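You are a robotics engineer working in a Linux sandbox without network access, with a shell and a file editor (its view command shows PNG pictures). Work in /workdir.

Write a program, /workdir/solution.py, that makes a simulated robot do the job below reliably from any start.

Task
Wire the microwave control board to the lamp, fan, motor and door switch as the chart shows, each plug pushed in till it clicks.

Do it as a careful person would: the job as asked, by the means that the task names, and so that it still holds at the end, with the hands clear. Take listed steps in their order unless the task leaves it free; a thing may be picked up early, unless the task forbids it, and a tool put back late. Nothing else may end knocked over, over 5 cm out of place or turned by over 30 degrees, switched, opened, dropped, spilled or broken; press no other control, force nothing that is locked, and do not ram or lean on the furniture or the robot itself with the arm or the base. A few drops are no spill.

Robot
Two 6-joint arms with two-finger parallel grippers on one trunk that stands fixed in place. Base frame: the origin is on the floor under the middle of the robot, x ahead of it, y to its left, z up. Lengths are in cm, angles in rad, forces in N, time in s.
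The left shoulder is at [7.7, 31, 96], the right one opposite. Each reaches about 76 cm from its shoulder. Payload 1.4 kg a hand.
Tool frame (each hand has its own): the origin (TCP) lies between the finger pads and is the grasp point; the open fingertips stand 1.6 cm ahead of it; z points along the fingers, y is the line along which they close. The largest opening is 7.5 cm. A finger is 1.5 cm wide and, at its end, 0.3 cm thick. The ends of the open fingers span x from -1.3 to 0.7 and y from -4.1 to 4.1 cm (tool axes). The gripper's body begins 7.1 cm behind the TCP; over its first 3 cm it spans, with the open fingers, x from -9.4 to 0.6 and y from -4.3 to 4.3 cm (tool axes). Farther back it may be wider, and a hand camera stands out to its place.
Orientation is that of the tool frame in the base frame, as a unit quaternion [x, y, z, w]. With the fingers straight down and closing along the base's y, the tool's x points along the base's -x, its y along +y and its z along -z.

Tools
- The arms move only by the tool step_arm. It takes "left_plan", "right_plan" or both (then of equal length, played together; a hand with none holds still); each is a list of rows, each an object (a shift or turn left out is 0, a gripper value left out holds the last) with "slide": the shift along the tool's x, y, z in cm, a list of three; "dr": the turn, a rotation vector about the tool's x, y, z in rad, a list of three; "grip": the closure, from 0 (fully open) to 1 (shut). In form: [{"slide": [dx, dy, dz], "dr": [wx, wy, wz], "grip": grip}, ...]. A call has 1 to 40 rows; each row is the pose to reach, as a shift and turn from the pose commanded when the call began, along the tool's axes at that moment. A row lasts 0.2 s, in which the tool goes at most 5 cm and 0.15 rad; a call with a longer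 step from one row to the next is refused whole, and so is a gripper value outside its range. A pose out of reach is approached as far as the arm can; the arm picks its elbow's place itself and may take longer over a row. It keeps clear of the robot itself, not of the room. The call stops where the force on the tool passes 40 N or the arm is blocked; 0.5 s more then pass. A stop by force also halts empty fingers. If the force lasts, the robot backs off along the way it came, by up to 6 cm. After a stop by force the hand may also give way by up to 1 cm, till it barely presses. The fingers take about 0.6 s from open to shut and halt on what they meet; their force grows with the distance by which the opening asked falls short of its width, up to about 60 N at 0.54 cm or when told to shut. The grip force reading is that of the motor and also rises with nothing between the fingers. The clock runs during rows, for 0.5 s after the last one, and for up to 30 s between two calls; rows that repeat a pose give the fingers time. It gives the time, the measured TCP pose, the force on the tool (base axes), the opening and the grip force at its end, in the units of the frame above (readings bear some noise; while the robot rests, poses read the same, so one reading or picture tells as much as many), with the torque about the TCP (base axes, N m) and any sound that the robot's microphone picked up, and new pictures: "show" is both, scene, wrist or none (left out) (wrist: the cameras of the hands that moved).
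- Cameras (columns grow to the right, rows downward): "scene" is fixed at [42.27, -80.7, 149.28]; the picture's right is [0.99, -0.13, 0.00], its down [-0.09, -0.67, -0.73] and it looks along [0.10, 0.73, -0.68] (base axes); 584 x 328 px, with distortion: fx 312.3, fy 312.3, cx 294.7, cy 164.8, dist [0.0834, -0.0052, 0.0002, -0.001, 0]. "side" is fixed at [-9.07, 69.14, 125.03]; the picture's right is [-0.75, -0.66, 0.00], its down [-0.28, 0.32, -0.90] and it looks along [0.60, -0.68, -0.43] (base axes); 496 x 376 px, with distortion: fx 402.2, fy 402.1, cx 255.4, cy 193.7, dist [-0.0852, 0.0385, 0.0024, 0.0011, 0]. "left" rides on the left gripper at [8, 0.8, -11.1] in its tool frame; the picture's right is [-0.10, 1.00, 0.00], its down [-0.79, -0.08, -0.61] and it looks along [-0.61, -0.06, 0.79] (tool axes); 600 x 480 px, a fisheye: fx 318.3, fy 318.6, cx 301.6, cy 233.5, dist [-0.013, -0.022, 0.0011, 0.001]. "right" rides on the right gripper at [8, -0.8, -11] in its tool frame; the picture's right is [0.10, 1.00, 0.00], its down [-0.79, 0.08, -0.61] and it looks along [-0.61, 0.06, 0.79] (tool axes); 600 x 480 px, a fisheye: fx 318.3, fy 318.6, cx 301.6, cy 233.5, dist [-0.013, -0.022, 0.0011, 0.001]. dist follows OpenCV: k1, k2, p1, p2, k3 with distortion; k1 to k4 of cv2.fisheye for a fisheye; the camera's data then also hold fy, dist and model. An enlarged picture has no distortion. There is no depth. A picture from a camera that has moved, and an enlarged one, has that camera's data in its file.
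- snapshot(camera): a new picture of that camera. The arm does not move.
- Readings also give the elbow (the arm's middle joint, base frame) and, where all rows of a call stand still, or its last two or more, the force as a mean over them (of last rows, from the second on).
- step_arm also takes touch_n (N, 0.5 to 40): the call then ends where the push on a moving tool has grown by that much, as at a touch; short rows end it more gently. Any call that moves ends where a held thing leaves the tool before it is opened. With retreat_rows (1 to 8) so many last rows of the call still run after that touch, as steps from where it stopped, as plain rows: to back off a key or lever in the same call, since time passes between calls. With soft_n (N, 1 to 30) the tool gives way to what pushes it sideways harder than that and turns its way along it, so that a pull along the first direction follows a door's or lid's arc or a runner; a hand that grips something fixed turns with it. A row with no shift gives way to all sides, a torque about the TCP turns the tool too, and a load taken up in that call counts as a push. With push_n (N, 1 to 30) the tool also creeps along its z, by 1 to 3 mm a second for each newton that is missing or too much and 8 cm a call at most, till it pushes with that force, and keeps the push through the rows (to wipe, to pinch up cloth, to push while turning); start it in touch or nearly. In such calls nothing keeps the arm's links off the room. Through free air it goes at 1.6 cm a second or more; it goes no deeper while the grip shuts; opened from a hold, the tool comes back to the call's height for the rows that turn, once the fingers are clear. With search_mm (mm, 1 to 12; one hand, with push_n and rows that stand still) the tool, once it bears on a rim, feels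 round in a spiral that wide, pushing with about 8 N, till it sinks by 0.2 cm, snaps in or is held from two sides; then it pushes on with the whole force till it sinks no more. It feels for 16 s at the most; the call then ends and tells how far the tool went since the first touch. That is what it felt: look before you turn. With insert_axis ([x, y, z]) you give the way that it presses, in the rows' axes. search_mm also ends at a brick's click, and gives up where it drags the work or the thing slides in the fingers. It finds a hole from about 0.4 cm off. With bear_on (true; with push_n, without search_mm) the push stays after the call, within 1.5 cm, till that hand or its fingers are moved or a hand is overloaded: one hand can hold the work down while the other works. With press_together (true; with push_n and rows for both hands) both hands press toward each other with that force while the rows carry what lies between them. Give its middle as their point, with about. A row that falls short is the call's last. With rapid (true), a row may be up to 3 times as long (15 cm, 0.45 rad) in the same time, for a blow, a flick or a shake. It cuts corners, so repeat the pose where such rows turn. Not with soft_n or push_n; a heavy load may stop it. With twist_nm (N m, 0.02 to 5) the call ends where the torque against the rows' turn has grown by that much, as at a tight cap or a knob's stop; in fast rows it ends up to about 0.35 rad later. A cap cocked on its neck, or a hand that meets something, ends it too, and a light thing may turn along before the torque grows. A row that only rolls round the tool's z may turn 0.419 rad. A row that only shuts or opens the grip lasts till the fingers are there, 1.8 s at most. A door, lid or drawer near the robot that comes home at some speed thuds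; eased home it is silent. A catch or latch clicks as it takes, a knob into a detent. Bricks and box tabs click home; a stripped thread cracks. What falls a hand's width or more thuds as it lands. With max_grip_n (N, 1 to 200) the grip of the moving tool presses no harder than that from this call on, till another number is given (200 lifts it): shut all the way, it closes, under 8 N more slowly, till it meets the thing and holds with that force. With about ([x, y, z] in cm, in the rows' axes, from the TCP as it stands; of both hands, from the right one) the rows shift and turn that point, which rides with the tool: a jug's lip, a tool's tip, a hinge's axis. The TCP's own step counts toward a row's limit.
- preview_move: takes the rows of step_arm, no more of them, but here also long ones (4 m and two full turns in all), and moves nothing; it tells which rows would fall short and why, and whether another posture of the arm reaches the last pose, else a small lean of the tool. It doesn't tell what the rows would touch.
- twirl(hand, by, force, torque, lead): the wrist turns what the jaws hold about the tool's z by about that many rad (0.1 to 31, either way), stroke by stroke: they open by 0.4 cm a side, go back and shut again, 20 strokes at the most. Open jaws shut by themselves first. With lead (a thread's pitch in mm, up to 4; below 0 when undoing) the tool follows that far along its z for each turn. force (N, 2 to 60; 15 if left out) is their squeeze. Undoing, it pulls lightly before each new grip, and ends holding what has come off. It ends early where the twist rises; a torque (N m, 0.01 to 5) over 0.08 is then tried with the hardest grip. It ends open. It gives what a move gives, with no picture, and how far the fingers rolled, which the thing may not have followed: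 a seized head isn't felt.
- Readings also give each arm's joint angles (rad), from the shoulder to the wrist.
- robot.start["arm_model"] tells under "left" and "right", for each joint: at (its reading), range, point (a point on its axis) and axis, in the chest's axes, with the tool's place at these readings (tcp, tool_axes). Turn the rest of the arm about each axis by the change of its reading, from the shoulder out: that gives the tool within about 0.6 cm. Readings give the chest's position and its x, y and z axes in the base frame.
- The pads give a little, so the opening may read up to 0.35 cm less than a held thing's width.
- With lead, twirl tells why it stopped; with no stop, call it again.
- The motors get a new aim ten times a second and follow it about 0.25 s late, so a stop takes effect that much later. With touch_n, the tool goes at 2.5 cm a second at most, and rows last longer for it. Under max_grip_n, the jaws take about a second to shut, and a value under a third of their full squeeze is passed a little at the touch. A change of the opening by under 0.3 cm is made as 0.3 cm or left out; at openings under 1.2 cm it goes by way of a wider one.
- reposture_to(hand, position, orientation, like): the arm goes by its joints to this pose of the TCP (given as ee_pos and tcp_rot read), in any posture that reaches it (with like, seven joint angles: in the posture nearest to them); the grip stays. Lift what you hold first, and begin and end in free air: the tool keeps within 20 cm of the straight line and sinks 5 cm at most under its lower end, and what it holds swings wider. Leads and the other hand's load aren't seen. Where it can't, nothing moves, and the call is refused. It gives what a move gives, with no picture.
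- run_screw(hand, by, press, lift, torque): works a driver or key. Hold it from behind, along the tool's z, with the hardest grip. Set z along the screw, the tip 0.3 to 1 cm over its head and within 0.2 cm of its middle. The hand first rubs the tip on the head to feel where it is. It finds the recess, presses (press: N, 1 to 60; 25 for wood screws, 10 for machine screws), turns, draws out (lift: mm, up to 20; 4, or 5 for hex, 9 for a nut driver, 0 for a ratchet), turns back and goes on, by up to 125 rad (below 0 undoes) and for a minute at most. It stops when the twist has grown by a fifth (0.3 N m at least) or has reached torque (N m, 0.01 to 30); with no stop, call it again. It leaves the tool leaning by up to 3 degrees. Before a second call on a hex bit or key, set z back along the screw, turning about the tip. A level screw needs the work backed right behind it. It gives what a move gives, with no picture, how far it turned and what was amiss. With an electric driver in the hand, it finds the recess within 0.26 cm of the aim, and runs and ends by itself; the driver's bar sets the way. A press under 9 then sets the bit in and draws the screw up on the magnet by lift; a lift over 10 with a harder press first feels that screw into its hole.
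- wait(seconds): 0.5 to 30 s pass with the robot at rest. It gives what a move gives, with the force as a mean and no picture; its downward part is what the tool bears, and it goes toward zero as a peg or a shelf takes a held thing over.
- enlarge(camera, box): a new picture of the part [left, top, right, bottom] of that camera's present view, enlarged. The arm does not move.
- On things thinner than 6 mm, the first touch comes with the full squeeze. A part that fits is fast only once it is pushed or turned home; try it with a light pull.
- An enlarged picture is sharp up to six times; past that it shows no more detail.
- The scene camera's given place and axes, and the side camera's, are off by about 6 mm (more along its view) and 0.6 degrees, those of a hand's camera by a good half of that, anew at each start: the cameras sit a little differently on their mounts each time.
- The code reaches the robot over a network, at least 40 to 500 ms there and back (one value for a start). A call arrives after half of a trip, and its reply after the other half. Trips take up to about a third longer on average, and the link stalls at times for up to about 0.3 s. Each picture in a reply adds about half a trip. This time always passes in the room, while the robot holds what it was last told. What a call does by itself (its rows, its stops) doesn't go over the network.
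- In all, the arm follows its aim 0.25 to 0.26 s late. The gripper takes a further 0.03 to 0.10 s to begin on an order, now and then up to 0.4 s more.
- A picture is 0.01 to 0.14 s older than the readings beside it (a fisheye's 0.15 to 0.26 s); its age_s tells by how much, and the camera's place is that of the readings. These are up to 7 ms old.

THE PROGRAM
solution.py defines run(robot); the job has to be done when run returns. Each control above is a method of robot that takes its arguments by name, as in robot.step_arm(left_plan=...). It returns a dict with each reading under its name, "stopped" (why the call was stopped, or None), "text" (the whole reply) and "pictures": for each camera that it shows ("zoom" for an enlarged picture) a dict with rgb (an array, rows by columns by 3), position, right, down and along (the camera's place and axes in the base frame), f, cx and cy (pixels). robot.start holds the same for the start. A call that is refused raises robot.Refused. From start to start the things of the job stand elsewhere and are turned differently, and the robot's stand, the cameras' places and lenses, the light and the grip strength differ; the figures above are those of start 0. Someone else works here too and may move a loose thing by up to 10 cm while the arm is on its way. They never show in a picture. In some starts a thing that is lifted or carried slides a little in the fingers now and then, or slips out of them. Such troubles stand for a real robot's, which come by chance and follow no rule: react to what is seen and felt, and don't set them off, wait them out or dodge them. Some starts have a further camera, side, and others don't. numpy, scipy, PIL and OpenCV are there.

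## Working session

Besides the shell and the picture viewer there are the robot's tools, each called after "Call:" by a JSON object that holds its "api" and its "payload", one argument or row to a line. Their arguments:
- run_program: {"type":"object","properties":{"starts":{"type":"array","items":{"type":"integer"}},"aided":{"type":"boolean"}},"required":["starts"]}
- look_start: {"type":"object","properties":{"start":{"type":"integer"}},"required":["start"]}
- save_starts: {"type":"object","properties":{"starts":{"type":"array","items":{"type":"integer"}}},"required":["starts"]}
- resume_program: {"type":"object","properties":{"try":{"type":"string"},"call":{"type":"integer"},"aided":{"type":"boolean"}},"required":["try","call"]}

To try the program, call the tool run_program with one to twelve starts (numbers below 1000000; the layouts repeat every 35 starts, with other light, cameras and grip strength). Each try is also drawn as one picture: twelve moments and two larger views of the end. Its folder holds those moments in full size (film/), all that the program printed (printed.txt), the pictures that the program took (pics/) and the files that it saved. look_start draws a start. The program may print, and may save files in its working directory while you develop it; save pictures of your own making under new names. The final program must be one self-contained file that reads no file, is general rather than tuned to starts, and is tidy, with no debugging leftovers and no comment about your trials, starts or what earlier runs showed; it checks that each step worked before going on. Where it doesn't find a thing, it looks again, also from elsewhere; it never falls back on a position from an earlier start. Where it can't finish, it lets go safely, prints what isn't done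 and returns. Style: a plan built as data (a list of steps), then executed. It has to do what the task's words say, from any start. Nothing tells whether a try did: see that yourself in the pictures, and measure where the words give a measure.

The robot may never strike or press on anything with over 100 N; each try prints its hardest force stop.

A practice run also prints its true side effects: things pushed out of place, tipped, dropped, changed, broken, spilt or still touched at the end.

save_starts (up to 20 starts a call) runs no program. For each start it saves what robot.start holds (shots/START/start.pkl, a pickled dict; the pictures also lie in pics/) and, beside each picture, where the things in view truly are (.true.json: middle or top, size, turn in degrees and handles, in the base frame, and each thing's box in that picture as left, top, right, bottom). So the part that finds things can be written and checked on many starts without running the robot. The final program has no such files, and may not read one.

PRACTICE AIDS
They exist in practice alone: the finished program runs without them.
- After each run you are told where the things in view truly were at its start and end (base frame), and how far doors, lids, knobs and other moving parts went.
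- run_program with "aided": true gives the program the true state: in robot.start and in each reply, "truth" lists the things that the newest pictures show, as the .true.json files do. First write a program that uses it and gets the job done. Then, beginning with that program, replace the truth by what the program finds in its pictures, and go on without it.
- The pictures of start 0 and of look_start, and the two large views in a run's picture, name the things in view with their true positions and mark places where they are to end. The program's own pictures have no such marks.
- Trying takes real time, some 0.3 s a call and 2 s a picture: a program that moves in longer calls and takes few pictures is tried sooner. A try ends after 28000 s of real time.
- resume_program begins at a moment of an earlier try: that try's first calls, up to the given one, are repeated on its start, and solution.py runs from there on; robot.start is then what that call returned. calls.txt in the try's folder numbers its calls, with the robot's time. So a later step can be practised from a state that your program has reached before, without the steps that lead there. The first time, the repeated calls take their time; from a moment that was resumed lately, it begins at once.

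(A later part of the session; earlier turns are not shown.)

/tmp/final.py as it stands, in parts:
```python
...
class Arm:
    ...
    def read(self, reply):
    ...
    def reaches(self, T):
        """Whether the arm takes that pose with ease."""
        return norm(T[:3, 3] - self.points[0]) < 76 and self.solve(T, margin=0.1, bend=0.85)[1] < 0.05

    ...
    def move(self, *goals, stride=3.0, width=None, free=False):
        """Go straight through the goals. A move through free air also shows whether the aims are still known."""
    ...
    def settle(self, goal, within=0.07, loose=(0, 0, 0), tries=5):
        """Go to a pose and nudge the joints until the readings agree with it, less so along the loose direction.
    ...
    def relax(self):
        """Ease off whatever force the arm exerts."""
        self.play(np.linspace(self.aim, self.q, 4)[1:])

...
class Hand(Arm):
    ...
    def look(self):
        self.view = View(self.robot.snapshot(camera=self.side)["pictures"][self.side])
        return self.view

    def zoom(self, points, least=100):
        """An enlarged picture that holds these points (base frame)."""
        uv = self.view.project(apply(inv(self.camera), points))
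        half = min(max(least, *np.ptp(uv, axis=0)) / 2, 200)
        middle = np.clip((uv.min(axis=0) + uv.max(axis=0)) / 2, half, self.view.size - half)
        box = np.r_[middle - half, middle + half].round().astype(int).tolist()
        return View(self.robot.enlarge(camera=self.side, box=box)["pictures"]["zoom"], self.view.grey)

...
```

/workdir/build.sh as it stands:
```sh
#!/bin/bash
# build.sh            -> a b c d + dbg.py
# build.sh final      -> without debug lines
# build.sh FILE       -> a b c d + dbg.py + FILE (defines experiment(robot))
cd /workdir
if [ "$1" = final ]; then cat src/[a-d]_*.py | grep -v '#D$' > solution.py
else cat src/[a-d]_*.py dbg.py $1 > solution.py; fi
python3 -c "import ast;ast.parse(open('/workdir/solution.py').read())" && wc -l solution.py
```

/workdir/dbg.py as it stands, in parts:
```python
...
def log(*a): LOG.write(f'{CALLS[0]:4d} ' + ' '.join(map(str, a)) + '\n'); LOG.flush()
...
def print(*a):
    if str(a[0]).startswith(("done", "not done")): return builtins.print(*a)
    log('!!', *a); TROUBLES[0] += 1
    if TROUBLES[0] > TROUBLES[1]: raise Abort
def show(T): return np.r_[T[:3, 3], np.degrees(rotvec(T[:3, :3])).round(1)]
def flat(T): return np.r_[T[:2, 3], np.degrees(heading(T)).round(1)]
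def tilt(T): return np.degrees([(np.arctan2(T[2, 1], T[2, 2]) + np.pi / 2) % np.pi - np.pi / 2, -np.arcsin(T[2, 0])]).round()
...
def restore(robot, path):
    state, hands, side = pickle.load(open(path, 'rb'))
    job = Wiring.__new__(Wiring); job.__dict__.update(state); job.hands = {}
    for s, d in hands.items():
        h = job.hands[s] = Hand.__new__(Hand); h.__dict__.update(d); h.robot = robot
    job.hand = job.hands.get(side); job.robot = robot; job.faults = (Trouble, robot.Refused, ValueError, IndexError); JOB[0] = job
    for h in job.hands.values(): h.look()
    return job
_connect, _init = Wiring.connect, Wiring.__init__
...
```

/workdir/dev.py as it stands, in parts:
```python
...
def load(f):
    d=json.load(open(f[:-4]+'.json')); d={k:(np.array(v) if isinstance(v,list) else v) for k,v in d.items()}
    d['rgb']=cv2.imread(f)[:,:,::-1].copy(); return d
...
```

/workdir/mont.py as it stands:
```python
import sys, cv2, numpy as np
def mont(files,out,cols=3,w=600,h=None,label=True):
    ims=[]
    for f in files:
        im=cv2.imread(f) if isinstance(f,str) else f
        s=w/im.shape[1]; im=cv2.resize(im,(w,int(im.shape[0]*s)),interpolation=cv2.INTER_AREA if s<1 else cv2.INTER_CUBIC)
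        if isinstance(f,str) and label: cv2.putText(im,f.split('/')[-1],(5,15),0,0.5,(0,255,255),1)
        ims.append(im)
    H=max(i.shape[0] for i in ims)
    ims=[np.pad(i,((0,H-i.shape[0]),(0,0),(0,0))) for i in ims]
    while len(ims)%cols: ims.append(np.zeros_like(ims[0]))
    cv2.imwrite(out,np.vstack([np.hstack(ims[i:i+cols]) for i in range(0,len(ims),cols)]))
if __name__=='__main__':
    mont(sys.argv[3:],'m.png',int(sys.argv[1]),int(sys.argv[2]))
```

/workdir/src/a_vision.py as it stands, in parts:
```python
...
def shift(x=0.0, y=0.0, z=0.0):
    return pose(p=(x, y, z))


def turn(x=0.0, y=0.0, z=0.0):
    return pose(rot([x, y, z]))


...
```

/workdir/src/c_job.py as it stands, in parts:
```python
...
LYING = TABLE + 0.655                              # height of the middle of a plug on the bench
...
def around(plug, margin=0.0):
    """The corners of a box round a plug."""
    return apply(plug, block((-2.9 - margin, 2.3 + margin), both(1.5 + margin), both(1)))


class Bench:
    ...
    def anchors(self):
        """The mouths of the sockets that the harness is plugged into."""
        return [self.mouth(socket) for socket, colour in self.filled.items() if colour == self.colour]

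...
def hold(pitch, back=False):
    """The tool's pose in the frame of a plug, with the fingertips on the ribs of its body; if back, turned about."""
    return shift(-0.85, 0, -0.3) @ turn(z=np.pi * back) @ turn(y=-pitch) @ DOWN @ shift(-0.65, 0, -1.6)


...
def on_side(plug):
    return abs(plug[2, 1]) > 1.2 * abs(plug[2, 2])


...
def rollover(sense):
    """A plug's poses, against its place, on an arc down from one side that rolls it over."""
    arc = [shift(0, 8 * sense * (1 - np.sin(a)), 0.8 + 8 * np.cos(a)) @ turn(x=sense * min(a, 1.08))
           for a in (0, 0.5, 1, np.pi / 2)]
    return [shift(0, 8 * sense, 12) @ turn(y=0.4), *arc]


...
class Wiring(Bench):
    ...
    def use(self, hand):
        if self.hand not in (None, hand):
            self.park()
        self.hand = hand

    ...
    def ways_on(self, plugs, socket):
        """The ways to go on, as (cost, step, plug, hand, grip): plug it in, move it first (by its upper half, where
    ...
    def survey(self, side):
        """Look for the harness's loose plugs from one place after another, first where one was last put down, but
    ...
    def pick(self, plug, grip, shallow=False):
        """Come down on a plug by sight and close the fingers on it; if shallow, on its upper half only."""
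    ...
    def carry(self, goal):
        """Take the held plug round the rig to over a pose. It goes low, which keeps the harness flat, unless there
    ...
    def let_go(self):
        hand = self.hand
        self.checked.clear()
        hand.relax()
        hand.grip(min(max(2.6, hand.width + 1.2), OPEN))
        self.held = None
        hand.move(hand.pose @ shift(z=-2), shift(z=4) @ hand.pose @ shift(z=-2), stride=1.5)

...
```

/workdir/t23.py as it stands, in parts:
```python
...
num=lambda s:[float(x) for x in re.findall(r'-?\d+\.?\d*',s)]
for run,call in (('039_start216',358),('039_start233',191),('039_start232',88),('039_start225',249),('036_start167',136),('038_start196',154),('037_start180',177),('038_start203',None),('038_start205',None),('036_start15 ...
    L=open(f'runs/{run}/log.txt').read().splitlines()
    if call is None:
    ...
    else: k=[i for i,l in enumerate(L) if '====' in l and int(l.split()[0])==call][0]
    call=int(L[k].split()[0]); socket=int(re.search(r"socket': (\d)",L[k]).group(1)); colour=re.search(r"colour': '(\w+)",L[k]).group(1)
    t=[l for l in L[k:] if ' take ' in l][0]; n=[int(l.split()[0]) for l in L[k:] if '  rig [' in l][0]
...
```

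```bash
cd /workdir && cat pv.py; python3 pv.py 041_start233 3 620 230 256 297 325 356 376 2>&1 | tail -2
```

```text
# pv.py RUNDIR COLS W call... : montage of the program's pictures nearest (at or before) these calls; fN = film frame N; dN = debug jpg
exec(open('off.py').read())
from mont import mont
r='/workdir/runs/'+sys.argv[1]; keys=sorted(shots(r)); ims=[]
for a in sys.argv[4:]:
    if a[0]=='f': im=cv2.imread(sorted(glob.glob(r+'/film/*.png'))[int(a[1:])])
    elif a[0]=='d': im=cv2.imread(sorted(glob.glob(f'{r}/d{int(a[1:]):03d}_*.jpg'))[-1])
    else:
        a=max(k for k in keys if k<=int(a)); im=pic(r,a).rgb[:,:,::-1].copy()
    cv2.putText(im,str(a),(5,22),0,0.8,(0,255,255),2); ims.append(im)
mont(ims,'m.png',int(sys.argv[2]),int(sys.argv[3]))
  File "<string>", line 11, in pic
FileNotFoundError: [Errno 2] No such file or directory: '/workdir/runs/041_start233/pics/000_scene.json'
```

```bash
cd /workdir && python3 - <<'EOF'
import cv2
from mont import mont
ims=[]
for n in (230,256,297,325,356,376):
    im=cv2.imread(f'runs/041_start233/pics/{n}_left.png'); cv2.putText(im,str(n),(5,22),0,0.8,(0,255,255),2); ims.append(im)
mont(ims,'m.png',3,600)
EOF
```

```text
(no output)
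```

View /workdir/m.png

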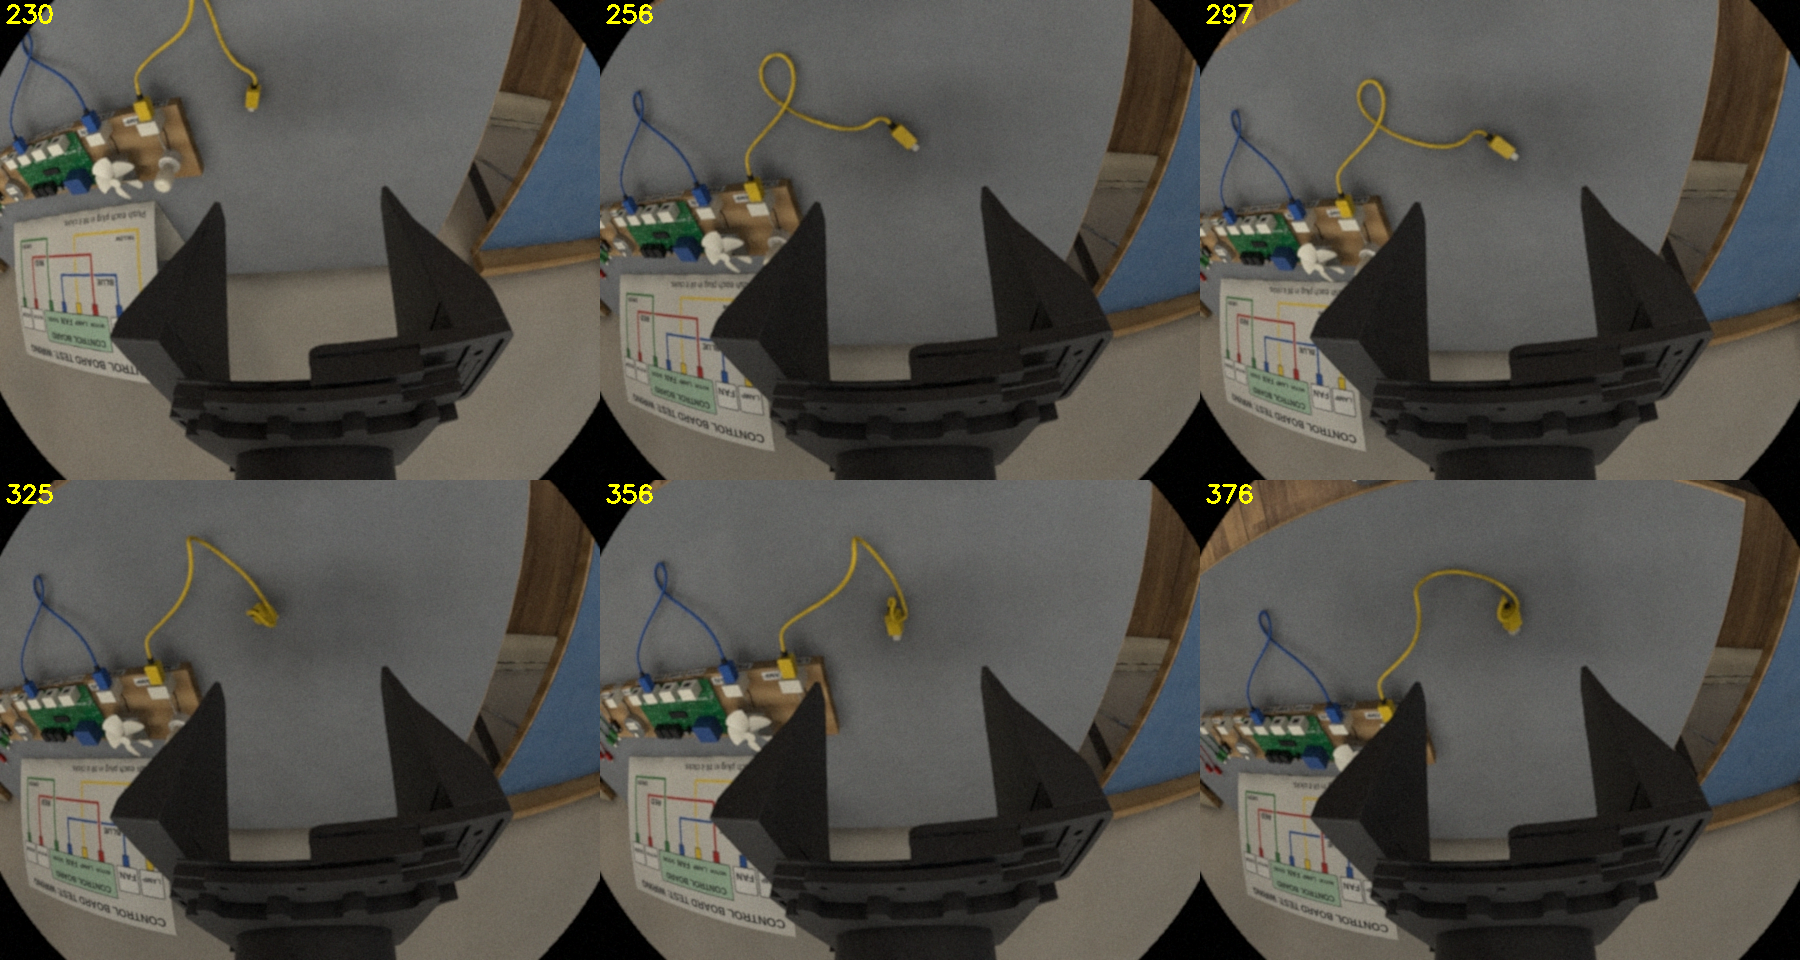

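```bash
cd /workdir && ./build.sh exp.py && echo '{"state":"/workdir/runs/039_start233/state_191_connect.pkl","colour":"yellow","socket":3,"side":"left","lays":[[-8,27,80,0,0],[-8,26,80,1,0],[-8,26,80,-1,0]]}' > variant.json
```

```text
1824 solution.py
```

Call:
{"api": "resume_program", "payload": {
  "try": "039_start233",
  "call": 191
}}

```text
start 233: the program crashed; ended at 467 s after 80 calls; force stops 1, the hardest at 55 N; side effects: hn yellow lead is still touched; picture: runs/042_start233/film.png
truly, at the start (base frame, cm): yellow harness lead middle [55.4, 17.5, 76.9]; yellow harness plug middle [64.7, 20.4, 74.6], turned -95.0 degrees; yellow harness plug middle [64.3, 15.6, 74.6], turned -95.0 degrees; blue harness lead middle [56.5, 30.0, 74.2]; blue harness plug middle [65.5, 35.9, 74.6], turned -69.0 degrees; blue harness plug middle [67.1, 31.4, 74.6], turned -69.0 degrees; red harness lead middle [56.6, -44.3, 74.2]; red harness plug middle [67.3, -42.8, 74.6], turned -95.0 degrees; red harness plug middle [66.8, -47.6, 74.6], turned -95.0 degrees; green harness lead middle [51.3, -37.1, 74.2]; green harness plug middle [59.7, -30.3, 74.6], turned -64.0 degrees; green harness plug middle [61.8, -34.6, 74.6], turned -64.0 degrees
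truly, at the end (base frame, cm): yellow harness lead middle [40.4, 28.6, 76.5]; yellow harness plug middle [48.5, 17.4, 77.6], turned -92.0 degrees; yellow harness plug middle [45.7, 41.0, 74.8], turned -179.0 degrees; blue harness lead middle [39.4, 3.0, 75.9]; blue harness plug middle [47.6, -4.9, 77.6], turned -93.0 degrees; blue harness plug middle [48.2, 9.9, 77.6], turned -91.0 degrees; red harness lead middle [56.6, -44.3, 74.2]; red harness plug middle [67.3, -42.8, 74.6], turned -95.0 degrees; red harness plug middle [66.8, -47.6, 74.6], turned -95.0 degrees; green harness lead middle [51.3, -37.1, 74.2]; green harness plug middle [59.7, -30.3, 74.6], turned -64.0 degrees; green harness plug middle [61.8, -34.6, 74.6], turned -64.0 degrees
before [([3.0, 11.0, -13.0], [-89.0, 12.0])]
after (-8, 27, 80, 0, 0) [([-7.0, 27.0, 73.0], [-89.0, 9.0])]
after (-8, 26, 80, 1, 0) [([-9.0, 27.0, 113.0], [-71.0, -2.0])]
in 3 calls 80 troubles 0
Traceback (most recent call last):
  File "solution.py", line 1789, in run
    try: (globals().get('experiment') or _run)(ROBOT[0])
         ~~~~~~~~~~~~~~~~~~~~~~~~~~~~~~~~~~~~~^^^^^^^^^^
  File "solution.py", line 1824, in experiment
    plugs = state(f'after {x, y, yaw, sense, shallow}')
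  File "solution.py", line 1802, in state
    plugs = job.survey(V['side']); A = job.anchors()[0]
  File "solution.py", line 1323, in survey
    self.go(*lookout)
    ~~~~~~~^^^^^^^^^^
  File "solution.py", line 1093, in go
    hand.move(*rise, facing(x, y * hand.sign, z, yaw * hand.sign, pitch), stride=4.0, width=OPEN, free=True)
    ~~~~~~~~~^^^^^^^^^^^^^^^^^^^^^^^^^^^^^^^^^^^^^^^^^^^^^^^^^^^^^^^^^^^^^^^^^^^^^^^^^^^^^^^^^^^^^^^^^^^^^^^
  File "solution.py", line 619, in move
    raise Trouble(f"the {self.side} arm {stopped}")
<run_path>.Trouble: the left arm stopped in row 2 (left hand): the force on the tool passed its limit at 55 N (the readings are from after the stop); the commanded pose is now the measured one
```

```bash
cd /workdir && ls runs/042_start233/pics | grep 'left.png' | tr '\n' ' '; grep -v 'rig \[' runs/042_start233/log.txt | tail -22 | cut -c1-140 | head -14; python3 - <<'EOF'
import cv2,glob
from mont import mont
ims=[]
for f in sorted(glob.glob('runs/042_start233/pics/*_left.png'))[2:]:
    im=cv2.imread(f); cv2.putText(im,f[-12:-9],(5,22),0,0.8,(0,255,255),2); ims.append(im)
mont(ims[:6],'m.png',3,600)
EOF
```

```text
228_left.png 231_left.png 248_left.png 254_left.png 274_left.png 280_left.png 308_left.png   65   down 0 [ 40.03  43.73 108.7 ] [-69.  -0.] miss [-0.12 -0.15 -0.09  0.8   1.2  -0.6 ] 0.84 4
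  66   gripped 1.19
  79 **  step_arm stopped in row 2 (left hand): the force on the tool passed its limit at 55 N (the readings are from after the stop); the c
  80 Traceback (most recent call last):
  File "solution.py", line 1789, in run
    try: (globals().get('experiment') or _run)(ROBOT[0])
         ~~~~~~~~~~~~~~~~~~~~~~~~~~~~~~~~~~~~~^^^^^^^^^^
  File "solution.py", line 1824, in experiment
    plugs = state(f'after {x, y, yaw, sense, shallow}')
  File "solution.py", line 1802, in state
    plugs = job.survey(V['side']); A = job.anchors()[0]
  File "solution.py", line 1323, in survey
    self.go(*lookout)
    ~~~~~~~^^^^^^^^^^
```

View /workdir/m.png

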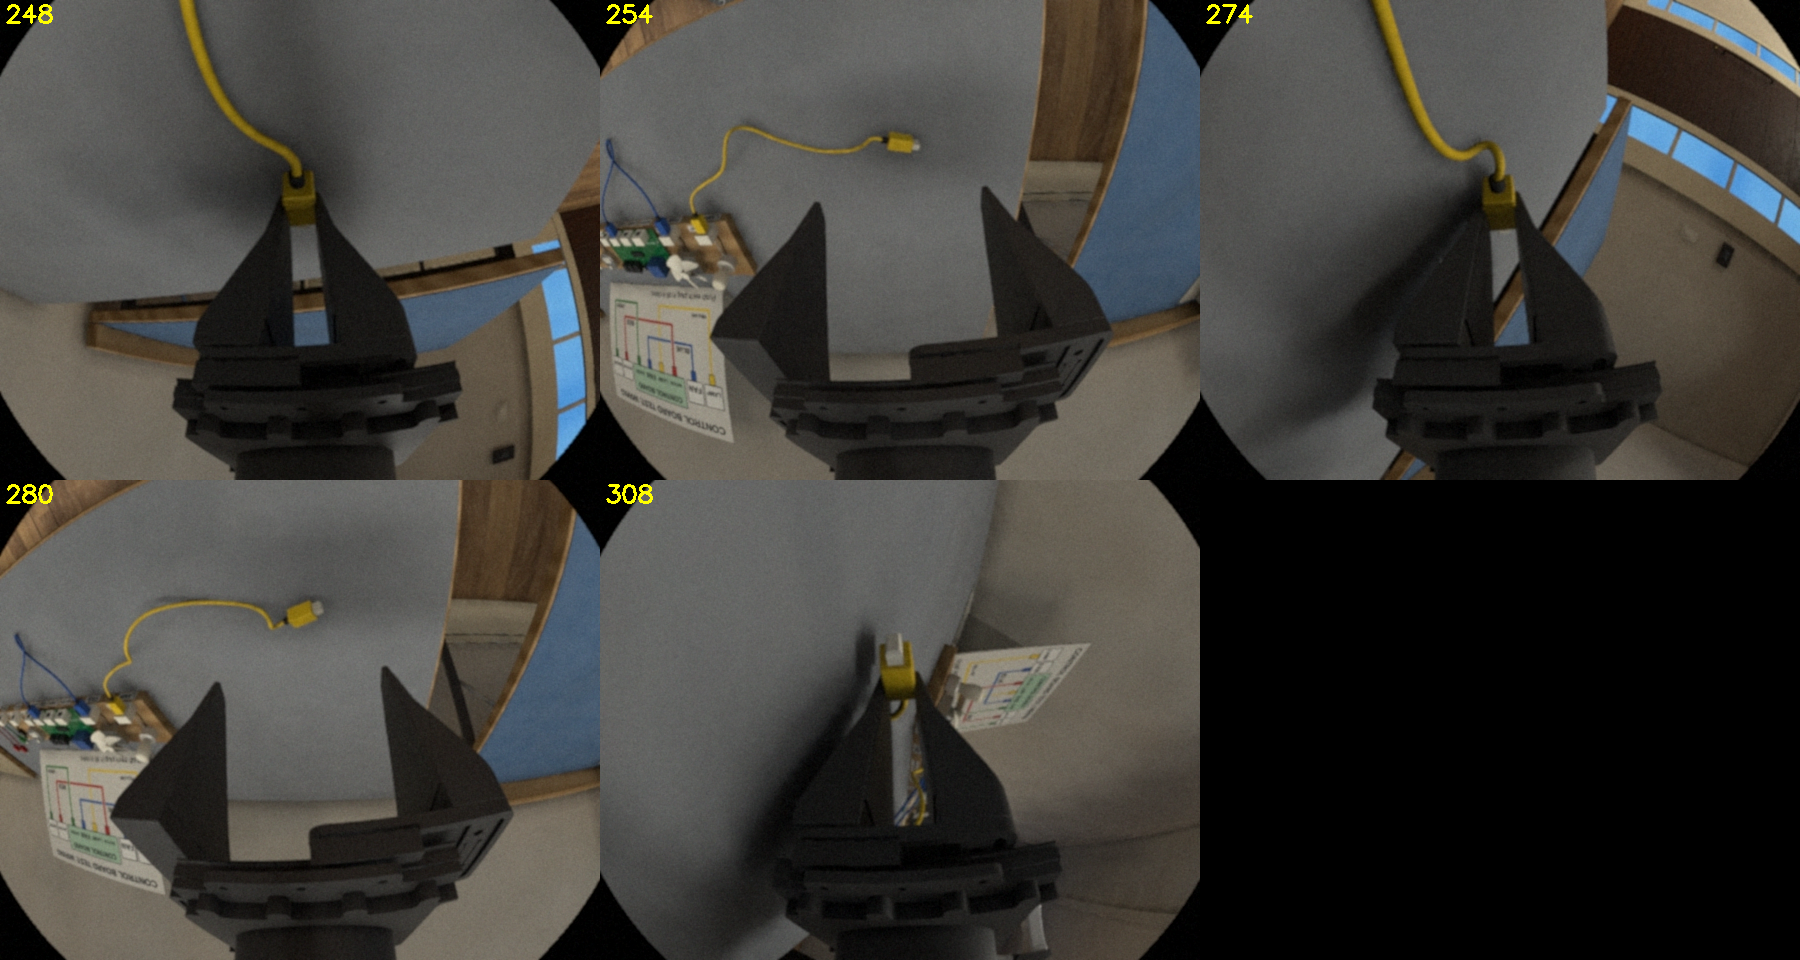

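```bash
cd /workdir && cat > exp.py <<'EOF'
import json
def experiment(robot):
    V = json.load(open('/workdir/variant.json'))
    job = restore(robot, V['state']); job.colour = V['colour']; job.taken, job.laid = [], []; socket = V['socket']
    MAXCALLS[0] = 400
    def state(tag):
        plugs = job.survey(V['side']); A = job.anchors()[0]
        builtins.print(tag, [(flat(inv(A) @ p).round().tolist(), tilt(p).tolist()) for p in plugs])
        return plugs
    plugs = state('before')
    for x, y, yaw, sense in V['lays']:
        if not plugs or not on_side(plugs[0]): break
        plug = plugs[0]; job.taken.append(plug)
        ways = [w for w in job.ways_on(plugs, socket) if w[1] in ('move', 'lift')]
        place = job.anchors()[0] @ shift(x, y) @ turn(z=np.radians(yaw)); place[2, 3] = LYING
        stage = [shift(-5 * k / 4) @ T for k, T in zip((4, 4, 3, 1.5, 0), rollover(sense))] if sense else [shift(-5, 0, 5), shift(-2, 0, 2), shift(z=0.1)]
        ways = [w for w in ways if all(w[3].reaches(place @ T @ hold(*w[4])) for T in stage)]
        if not ways: builtins.print('unreachable', x, y, yaw, sense); continue
        _, step, plug, hand, grip = min(ways, key=lambda w: w[0])
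        job.use(hand); job.pick(plug, grip, step == 'lift')
        first, *way, down = [place @ T @ inv(job.held) for T in stage]
        job.carry(first @ job.held); hand.move(*way, down, stride=2.0); hand.settle(down, 0.25)
        job.laid.append(place); hand.look()
        job.let_go()
        plugs = state(f'after {x, y, yaw, sense} {step} {grip}')
EOF
./build.sh exp.py && echo '{"state":"/workdir/runs/039_start233/state_191_connect.pkl","colour":"yellow","socket":3,"side":"left","lays":[[-5,26,46,-1],[-5,26,46,-1],[-5,26,46,1],[-5,26,46,1]]}' > variant.json
cat > mm.py <<'EOF'
import cv2,glob,sys
from mont import mont
ims=[]
for f in sorted(glob.glob(f'runs/{sys.argv[1]}/pics/*_{sys.argv[2]}.png'))[int(sys.argv[3]):]:
    im=cv2.imread(f)[:330,:]; cv2.putText(im,f.split('/')[-1][:3],(5,22),0,0.8,(0,255,255),2); ims.append(im)
mont(ims[:int(sys.argv[4]) if len(sys.argv)>4 else 9],'m.png',3,520)
EOF
```

```text
1820 solution.py
```

Call:
{"api": "resume_program", "payload": {
  "try": "039_start233",
  "call": 191
}}

```text
start 233: the program ran to its end; ended at 503 s after 107 calls; force stops 0; side effects: none; picture: runs/043_start233/film.png
truly, at the start (base frame, cm): yellow harness lead middle [55.4, 17.5, 76.9]; yellow harness plug middle [64.7, 20.4, 74.6], turned -95.0 degrees; yellow harness plug middle [64.3, 15.6, 74.6], turned -95.0 degrees; blue harness lead middle [56.5, 30.0, 74.2]; blue harness plug middle [65.5, 35.9, 74.6], turned -69.0 degrees; blue harness plug middle [67.1, 31.4, 74.6], turned -69.0 degrees; red harness lead middle [56.6, -44.3, 74.2]; red harness plug middle [67.3, -42.8, 74.6], turned -95.0 degrees; red harness plug middle [66.8, -47.6, 74.6], turned -95.0 degrees; green harness lead middle [51.3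, -37.1, 74.2]; green harness plug middle [59.7, -30.3, 74.6], turned -64.0 degrees; green harness plug middle [61.8, -34.6, 74.6], turned -64.0 degrees
truly, at the end (base frame, cm): yellow harness lead middle [40.4, 29.1, 75.9]; yellow harness plug middle [48.5, 17.4, 77.6], turned -93.0 degrees; yellow harness plug middle [43.9, 43.6, 74.9], turned 146.0 degrees; blue harness lead middle [39.4, 3.0, 75.9]; blue harness plug middle [47.6, -4.9, 77.6], turned -93.0 degrees; blue harness plug middle [48.2, 9.9, 77.6], turned -91.0 degrees; red harness lead middle [56.6, -44.3, 74.2]; red harness plug middle [67.3, -42.8, 74.6], turned -95.0 degrees; red harness plug middle [66.8, -47.6, 74.6], turned -95.0 degrees; green harness lead middle [51.3, -37.1, 74.2]; green harness plug middle [59.7, -30.3, 74.6], turned -64.0 degrees; green harness plug middle [61.8, -34.6, 74.6], turned -64.0 degrees
before [([3.0, 11.0, -13.0], [-89.0, 12.0])]
after (-5, 26, 46, -1) move (0.44, False) [([-4.0, 26.0, 59.0], [74.0, 1.0])]
after (-5, 26, 46, -1) move (0.44, False) [([-4.0, 25.0, 59.0], [73.0, 2.0])]
after (-5, 26, 46, 1) move (0.44, False) [([-5.0, 26.0, 58.0], [-0.0, 20.0])]
in 3 calls 107 troubles 0
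```

```bash
cd /workdir && python3 mm.py 043_start233 left 2 6
```

```text
(no output)
```

View /workdir/m.png

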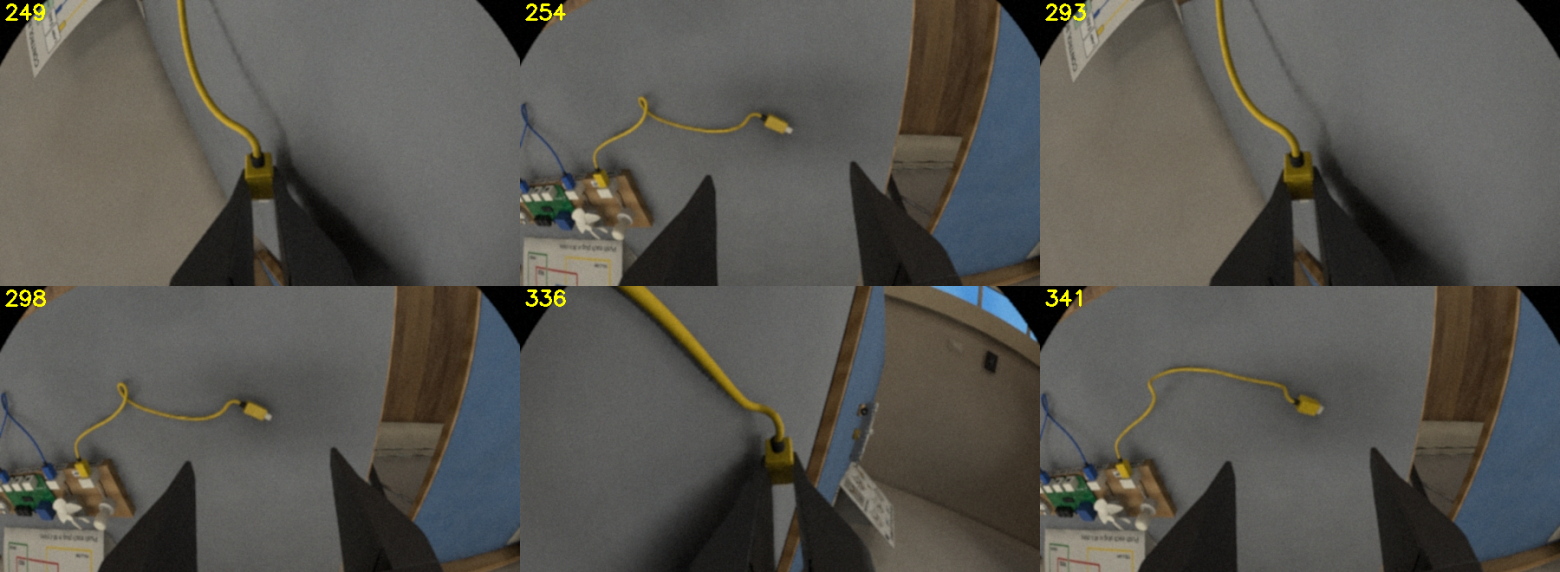

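```bash
cd /workdir && python3 - <<'EOF'
import json,re
V={}
for run,call,side in (('039_start232',88,'left'),('036_start167',136,'left'),('039_start216',358,'right'),('036_start146',427,'right'),('037_start190',413,'right'),('038_start197',181,'left'),('036_start163',182,'left')):
    l=[l for l in open(f'runs/{run}/log.txt') if '====' in l and int(l.split()[0])==call][0]
    t=int(l.split('} ')[1].split()[0]); s=1 if side=='left' else -1
    V[t]=dict(state=f'/workdir/runs/{run}/state_{call:03d}_connect.pkl',colour=re.search(r"colour': '(\w+)",l).group(1),socket=int(re.search(r"socket': (\d)",l).group(1)),side=side,lays=[[-5,26*s,46*s,k*s] for k in (1,1,-1,-1)])
    print(run,t)
json.dump(V,open('variant.json','w'))
s=open('exp.py').read().replace("    job = restore(","    V = V[min(V, key=lambda t: abs(int(t) - robot.start['time_s']))]\n    job = restore(")
open('exp.py','w').write(s)
EOF
./build.sh exp.py; for r in 039_start232 036_start167 039_start216; do grep -c . runs/$r/calls.txt; done; sed -n '88p;89p' runs/039_start232/calls.txt | cut -c1-100
```

```text
039_start232 124
036_start167 228
039_start216 479
036_start146 640
037_start190 683
038_start197 236
036_start163 313
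1821 solution.py
319
551
591
88 124.7 s enlarge
89 127.6 s step_arm
```

Call:
{"api": "resume_program", "payload": {
  "try": "039_start232",
  "call": 88
}}

```text
start 232: the program ran to its end; ended at 184 s after 43 calls; force stops 0; side effects: none; picture: runs/044_start232/film.png
truly, at the start (base frame, cm): yellow harness lead middle [54.1, 23.8, 74.2]; yellow harness plug middle [62.9, 29.9, 74.6], turned -68.0 degrees; yellow harness plug middle [64.7, 25.4, 74.6], turned -68.0 degrees; blue harness lead middle [44.1, 38.7, 74.2]; blue harness plug middle [54.8, 38.0, 74.6], turned -107.0 degrees; blue harness plug middle [53.5, 33.4, 74.6], turned -107.0 degrees; red harness lead middle [65.2, -39.2, 74.3]; red harness plug middle [74.3, -32.8, 74.6], turned -90.0 degrees; red harness plug middle [74.3, -37.6, 74.6], turned -90.0 degrees; green harness lead middle [56.1, -32.2, 74.2]; green harness plug middle [67.2, -32.1, 74.6], turned -115.0 degrees; green harness plug middle [65.2, -36.4, 74.7], turned -115.0 degrees
truly, at the end (base frame, cm): yellow harness lead middle [37.8, 24.2, 75.2]; yellow harness plug middle [46.5, 14.7, 77.6], turned -91.0 degrees; yellow harness plug middle [41.9, 40.3, 74.7], turned 174.0 degrees; blue harness lead middle [44.1, 38.7, 74.2]; blue harness plug middle [54.8, 38.0, 74.6], turned -107.0 degrees; blue harness plug middle [53.5, 33.4, 74.6], turned -107.0 degrees; red harness lead middle [47.9, -51.5, 74.3]; red harness plug middle [58.3, -45.7, 74.6], turned -91.0 degrees; red harness plug middle [56.7, -52.0, 74.6], turned -92.0 degrees; green harness lead middle [56.1, -32.2, 74.2]; green harness plug middle [67.2, -32.1, 74.6], turned -115.0 degrees; green harness plug middle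 [65.2, -36.4, 74.6], turned -115.0 degrees
before [([20.0, 10.0, 16.0], [-89.0, 4.0])]
after (-5, 26, 46, 1) move (0.52, False) [([-4.0, 26.0, 86.0], [-0.0, 1.0])]
in 1 calls 43 troubles 0
```

Call:
{"api": "resume_program", "payload": {
  "try": "036_start167",
  "call": 136
}}

```text
start 167: the program ran to its end; ended at 235 s after 5 calls; force stops 0; side effects: none; picture: runs/045_start167/film.png
truly, at the start (base frame, cm): yellow harness lead middle [47.8, 19.4, 74.2]; yellow harness plug middle [56.6, 25.5, 74.6], turned -68.0 degrees; yellow harness plug middle [58.4, 21.1, 74.6], turned -68.0 degrees; blue harness lead middle [55.1, 30.1, 74.2]; blue harness plug middle [63.3, 37.0, 74.6], turned -63.0 degrees; blue harness plug middle [65.5, 32.8, 74.6], turned -63.0 degrees; red harness lead middle [52.6, -43.2, 74.5]; red harness plug middle [63.4, -45.0, 74.6], turned -118.0 degrees; red harness plug middle [61.1, -49.2, 74.6], turned -118.0 degrees; green harness lead middle [47.3, -41.6, 74.2]; green harness plug middle [56.4, -35.8, 74.6], turned -70.0 degrees; green harness plug middle [58.0, -40.3, 74.6], turned -70.0 degrees
truly, at the end (base frame, cm): yellow harness lead middle [47.8, 19.4, 74.2]; yellow harness plug middle [56.6, 25.5, 74.6], turned -68.0 degrees; yellow harness plug middle [58.4, 21.1, 74.6], turned -68.0 degrees; blue harness lead middle [38.9, 14.0, 75.8]; blue harness plug middle [45.0, 4.2, 77.6], turned -81.0 degrees; blue harness plug middle [46.4, 26.4, 75.1], turned 56.0 degrees; red harness lead middle [42.3, -54.5, 74.3]; red harness plug middle [51.7, -49.2, 74.6], turned -82.0 degrees; red harness plug middle [53.1, -54.6, 74.6], turned -77.0 degrees; green harness lead middle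 [47.3, -41.6, 74.2]; green harness plug middle [56.4, -35.8, 74.6], turned -70.0 degrees; green harness plug middle [58.0, -40.3, 74.6], turned -70.0 degrees
before [([6.0, 22.0, 48.0], [-89.0, -13.0])]
unreachable -5 26 46 1
unreachable -5 26 46 1
unreachable -5 26 46 -1
unreachable -5 26 46 -1
in 1 calls 5 troubles 0
```

Call:
{"api": "resume_program", "payload": {
  "try": "039_start216",
  "call": 358
}}

```text
start 216: the program ran to its end; ended at 633 s after 98 calls; force stops 0; side effects: none; picture: runs/046_start216/film.png
truly, at the start (base frame, cm): yellow harness lead middle [59.8, 33.2, 74.2]; yellow harness plug middle [70.5, 31.9, 74.6], turned -110.0 degrees; yellow harness plug middle [68.8, 27.4, 74.6], turned -110.0 degrees; blue harness lead middle [65.7, 35.2, 74.5]; blue harness plug middle [75.4, 38.8, 74.6], turned -75.0 degrees; blue harness plug middle [76.6, 34.2, 74.6], turned -76.0 degrees; red harness lead middle [47.8, -38.5, 74.2]; red harness plug middle [57.7, -42.6, 74.6], turned -126.0 degrees; red harness plug middle [54.9, -46.5, 74.6], turned -126.0 degrees; green harness lead middle [52.3, -31.9, 74.2]; green harness plug middle [62.9, -29.8, 74.6], turned -91.0 degrees; green harness plug middle [62.7, -34.6, 74.6], turned -91.0 degrees; test rig middle [53.2, -2.7, 77.6], turned -85.0 degrees
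truly, at the end (base frame, cm): yellow harness lead middle [37.6, 7.4, 76.2]; yellow harness plug middle [46.5, -1.3, 77.6], turned -86.0 degrees; yellow harness plug middle [44.9, 17.2, 77.6], turned -84.0 degrees; blue harness lead middle [37.8, 1.0, 76.4]; blue harness plug middle [46.8, -5.1, 77.6], turned -87.0 degrees; blue harness plug middle [45.5, 9.7, 77.6], turned -84.0 degrees; red harness lead middle [47.8, -38.5, 74.2]; red harness plug middle [57.7, -42.6, 74.6], turned -126.0 degrees; red harness plug middle [54.9, -46.5, 74.6], turned -126.0 degrees; green harness lead middle [41.7, -35.3, 76.4]; green harness plug middle [45.5, -49.1, 74.7], turned 25.0 degrees; green harness plug middle [48.5, -23.7, 77.6], turned -85.0 degrees
before [([11.0, -6.0, 12.0], [-89.0, 3.0])]
after (-5, -26, -46, -1) move (0.6, False) [([-6.0, -26.0, -52.0], [90.0, 1.0])]
after (-5, -26, -46, -1) move (0.44, False) [([-6.0, -26.0, -50.0], [89.0, 1.0])]
after (-5, -26, -46, 1) move (0.44, False) [([-4.0, -25.0, -38.0], [89.0, 2.0])]
after (-5, -26, -46, 1) move (0.44, False) [([-4.0, -25.0, -39.0], [89.0, 1.0])]
in 5 calls 98 troubles 0
```

```bash
cd /workdir && python3 mm.py 046_start216 right 1 9
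```

```text
(no output)
```

View /workdir/m.png

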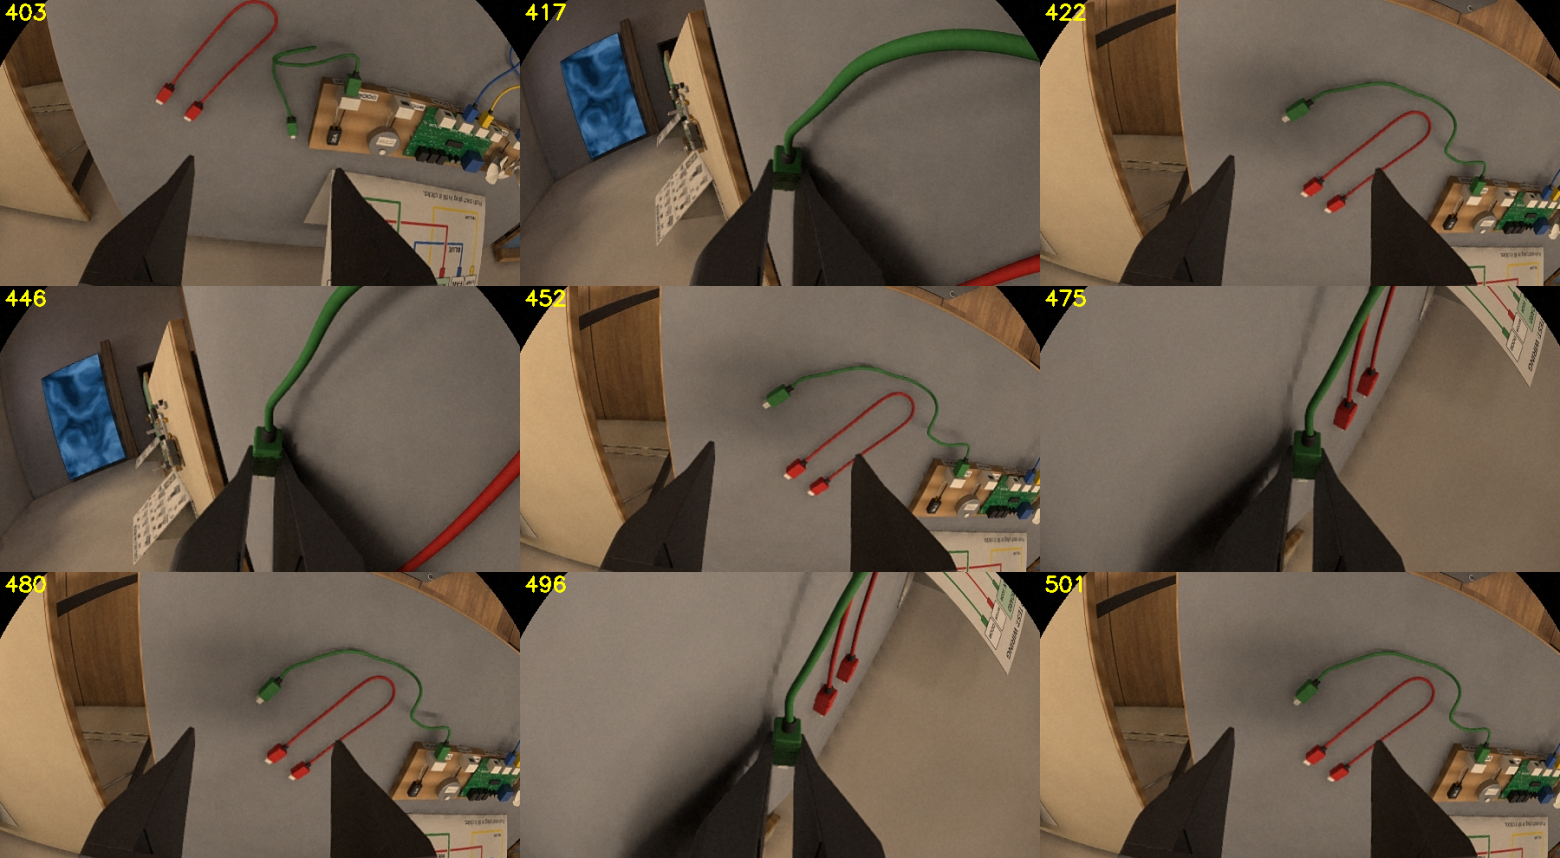

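```bash
cd /workdir && python3 - <<'EOF'
import json
s=open('exp.py').read()
s=s.replace("""job.laid.append(place); hand.look()
        job.let_go()
""","""job.laid.append(place); Z = lambda: hand.zoom(around(place, 1.5)); Z()
        hand.relax(); hand.grip(2.6); job.held = None; Z()
        start = hand.pose
        hand.move(start @ shift(z=-2), stride=1.0); Z(); log('retreat', show(inv(start) @ hand.pose))
        hand.move(shift(z=4) @ hand.pose, stride=1.5); Z()
""")
open('exp.py','w').write(s)
V=json.load(open('variant.json')); V['479']['lays']=[[-5,-26,-46,-1],[-5,-26,-46,1]]; json.dump(V,open('variant.json','w'))
EOF
./build.sh exp.py
```

```text
1824 solution.py
```

Call:
{"api": "resume_program", "payload": {
  "try": "039_start216",
  "call": 358
}}

```text
start 216: the program ran to its end; ended at 560 s after 57 calls; force stops 0; side effects: none; picture: runs/047_start216/film.png
truly, at the start (base frame, cm): yellow harness lead middle [59.8, 33.2, 74.2]; yellow harness plug middle [70.5, 31.9, 74.6], turned -110.0 degrees; yellow harness plug middle [68.8, 27.4, 74.6], turned -110.0 degrees; blue harness lead middle [65.7, 35.2, 74.5]; blue harness plug middle [75.4, 38.8, 74.6], turned -75.0 degrees; blue harness plug middle [76.6, 34.2, 74.6], turned -76.0 degrees; red harness lead middle [47.8, -38.5, 74.2]; red harness plug middle [57.7, -42.6, 74.6], turned -126.0 degrees; red harness plug middle [54.9, -46.5, 74.6], turned -126.0 degrees; green harness lead middle [52.3, -31.9, 74.2]; green harness plug middle [62.9, -29.8, 74.6], turned -91.0 degrees; green harness plug middle [62.7, -34.6, 74.6], turned -91.0 degrees; test rig middle [53.2, -2.7, 77.6], turned -85.0 degrees
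truly, at the end (base frame, cm): yellow harness lead middle [37.6, 7.4, 76.2]; yellow harness plug middle [46.5, -1.3, 77.6], turned -86.0 degrees; yellow harness plug middle [44.9, 17.2, 77.6], turned -84.0 degrees; blue harness lead middle [37.8, 1.0, 76.4]; blue harness plug middle [46.8, -5.1, 77.6], turned -87.0 degrees; blue harness plug middle [45.5, 9.7, 77.6], turned -84.0 degrees; red harness lead middle [47.8, -38.5, 74.2]; red harness plug middle [57.7, -42.6, 74.6], turned -126.0 degrees; red harness plug middle [54.9, -46.5, 74.6], turned -126.0 degrees; green harness lead middle [42.0, -35.2, 76.4]; green harness plug middle [45.4, -49.3, 74.7], turned 44.0 degrees; green harness plug middle [48.5, -23.7, 77.6], turned -85.0 degrees
before [([11.0, -6.0, 12.0], [-88.0, 1.0])]
after (-5, -26, -46, -1) move (0.68, False) [([-6.0, -26.0, -56.0], [89.0, 1.0])]
after (-5, -26, -46, 1) move (0.44, False) [([-5.0, -25.0, -49.0], [89.0, 1.0])]
in 5 calls 57 troubles 0
```

```bash
cd /workdir && grep retreat runs/047_start216/log.txt; python3 - <<'EOF'
import cv2,glob
from mont import mont
fs=sorted(glob.glob('runs/047_start216/pics/*_zoom.png')); w=[int(f.split('/')[-1][:3]) for f in sorted(glob.glob('runs/047_start216/pics/*_right.png'))][2:]
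ims=[]
for k in w:
    for f in [f for f in fs if int(f.split('/')[-1][:3])<k][-4:]:
        im=cv2.imread(f); cv2.putText(im,f.split('/')[-1][:3],(5,32),0,1.2,(0,255,255),2); ims.append(im)
mont(ims,'m.png',4,380)
EOF
```

```text
  27 retreat [ 0.24  0.04 -1.81 -0.2   0.3  -0.3 ]
  52 retreat [ 0.13 -0.38 -1.9   0.6  -0.1   0.4 ]
```

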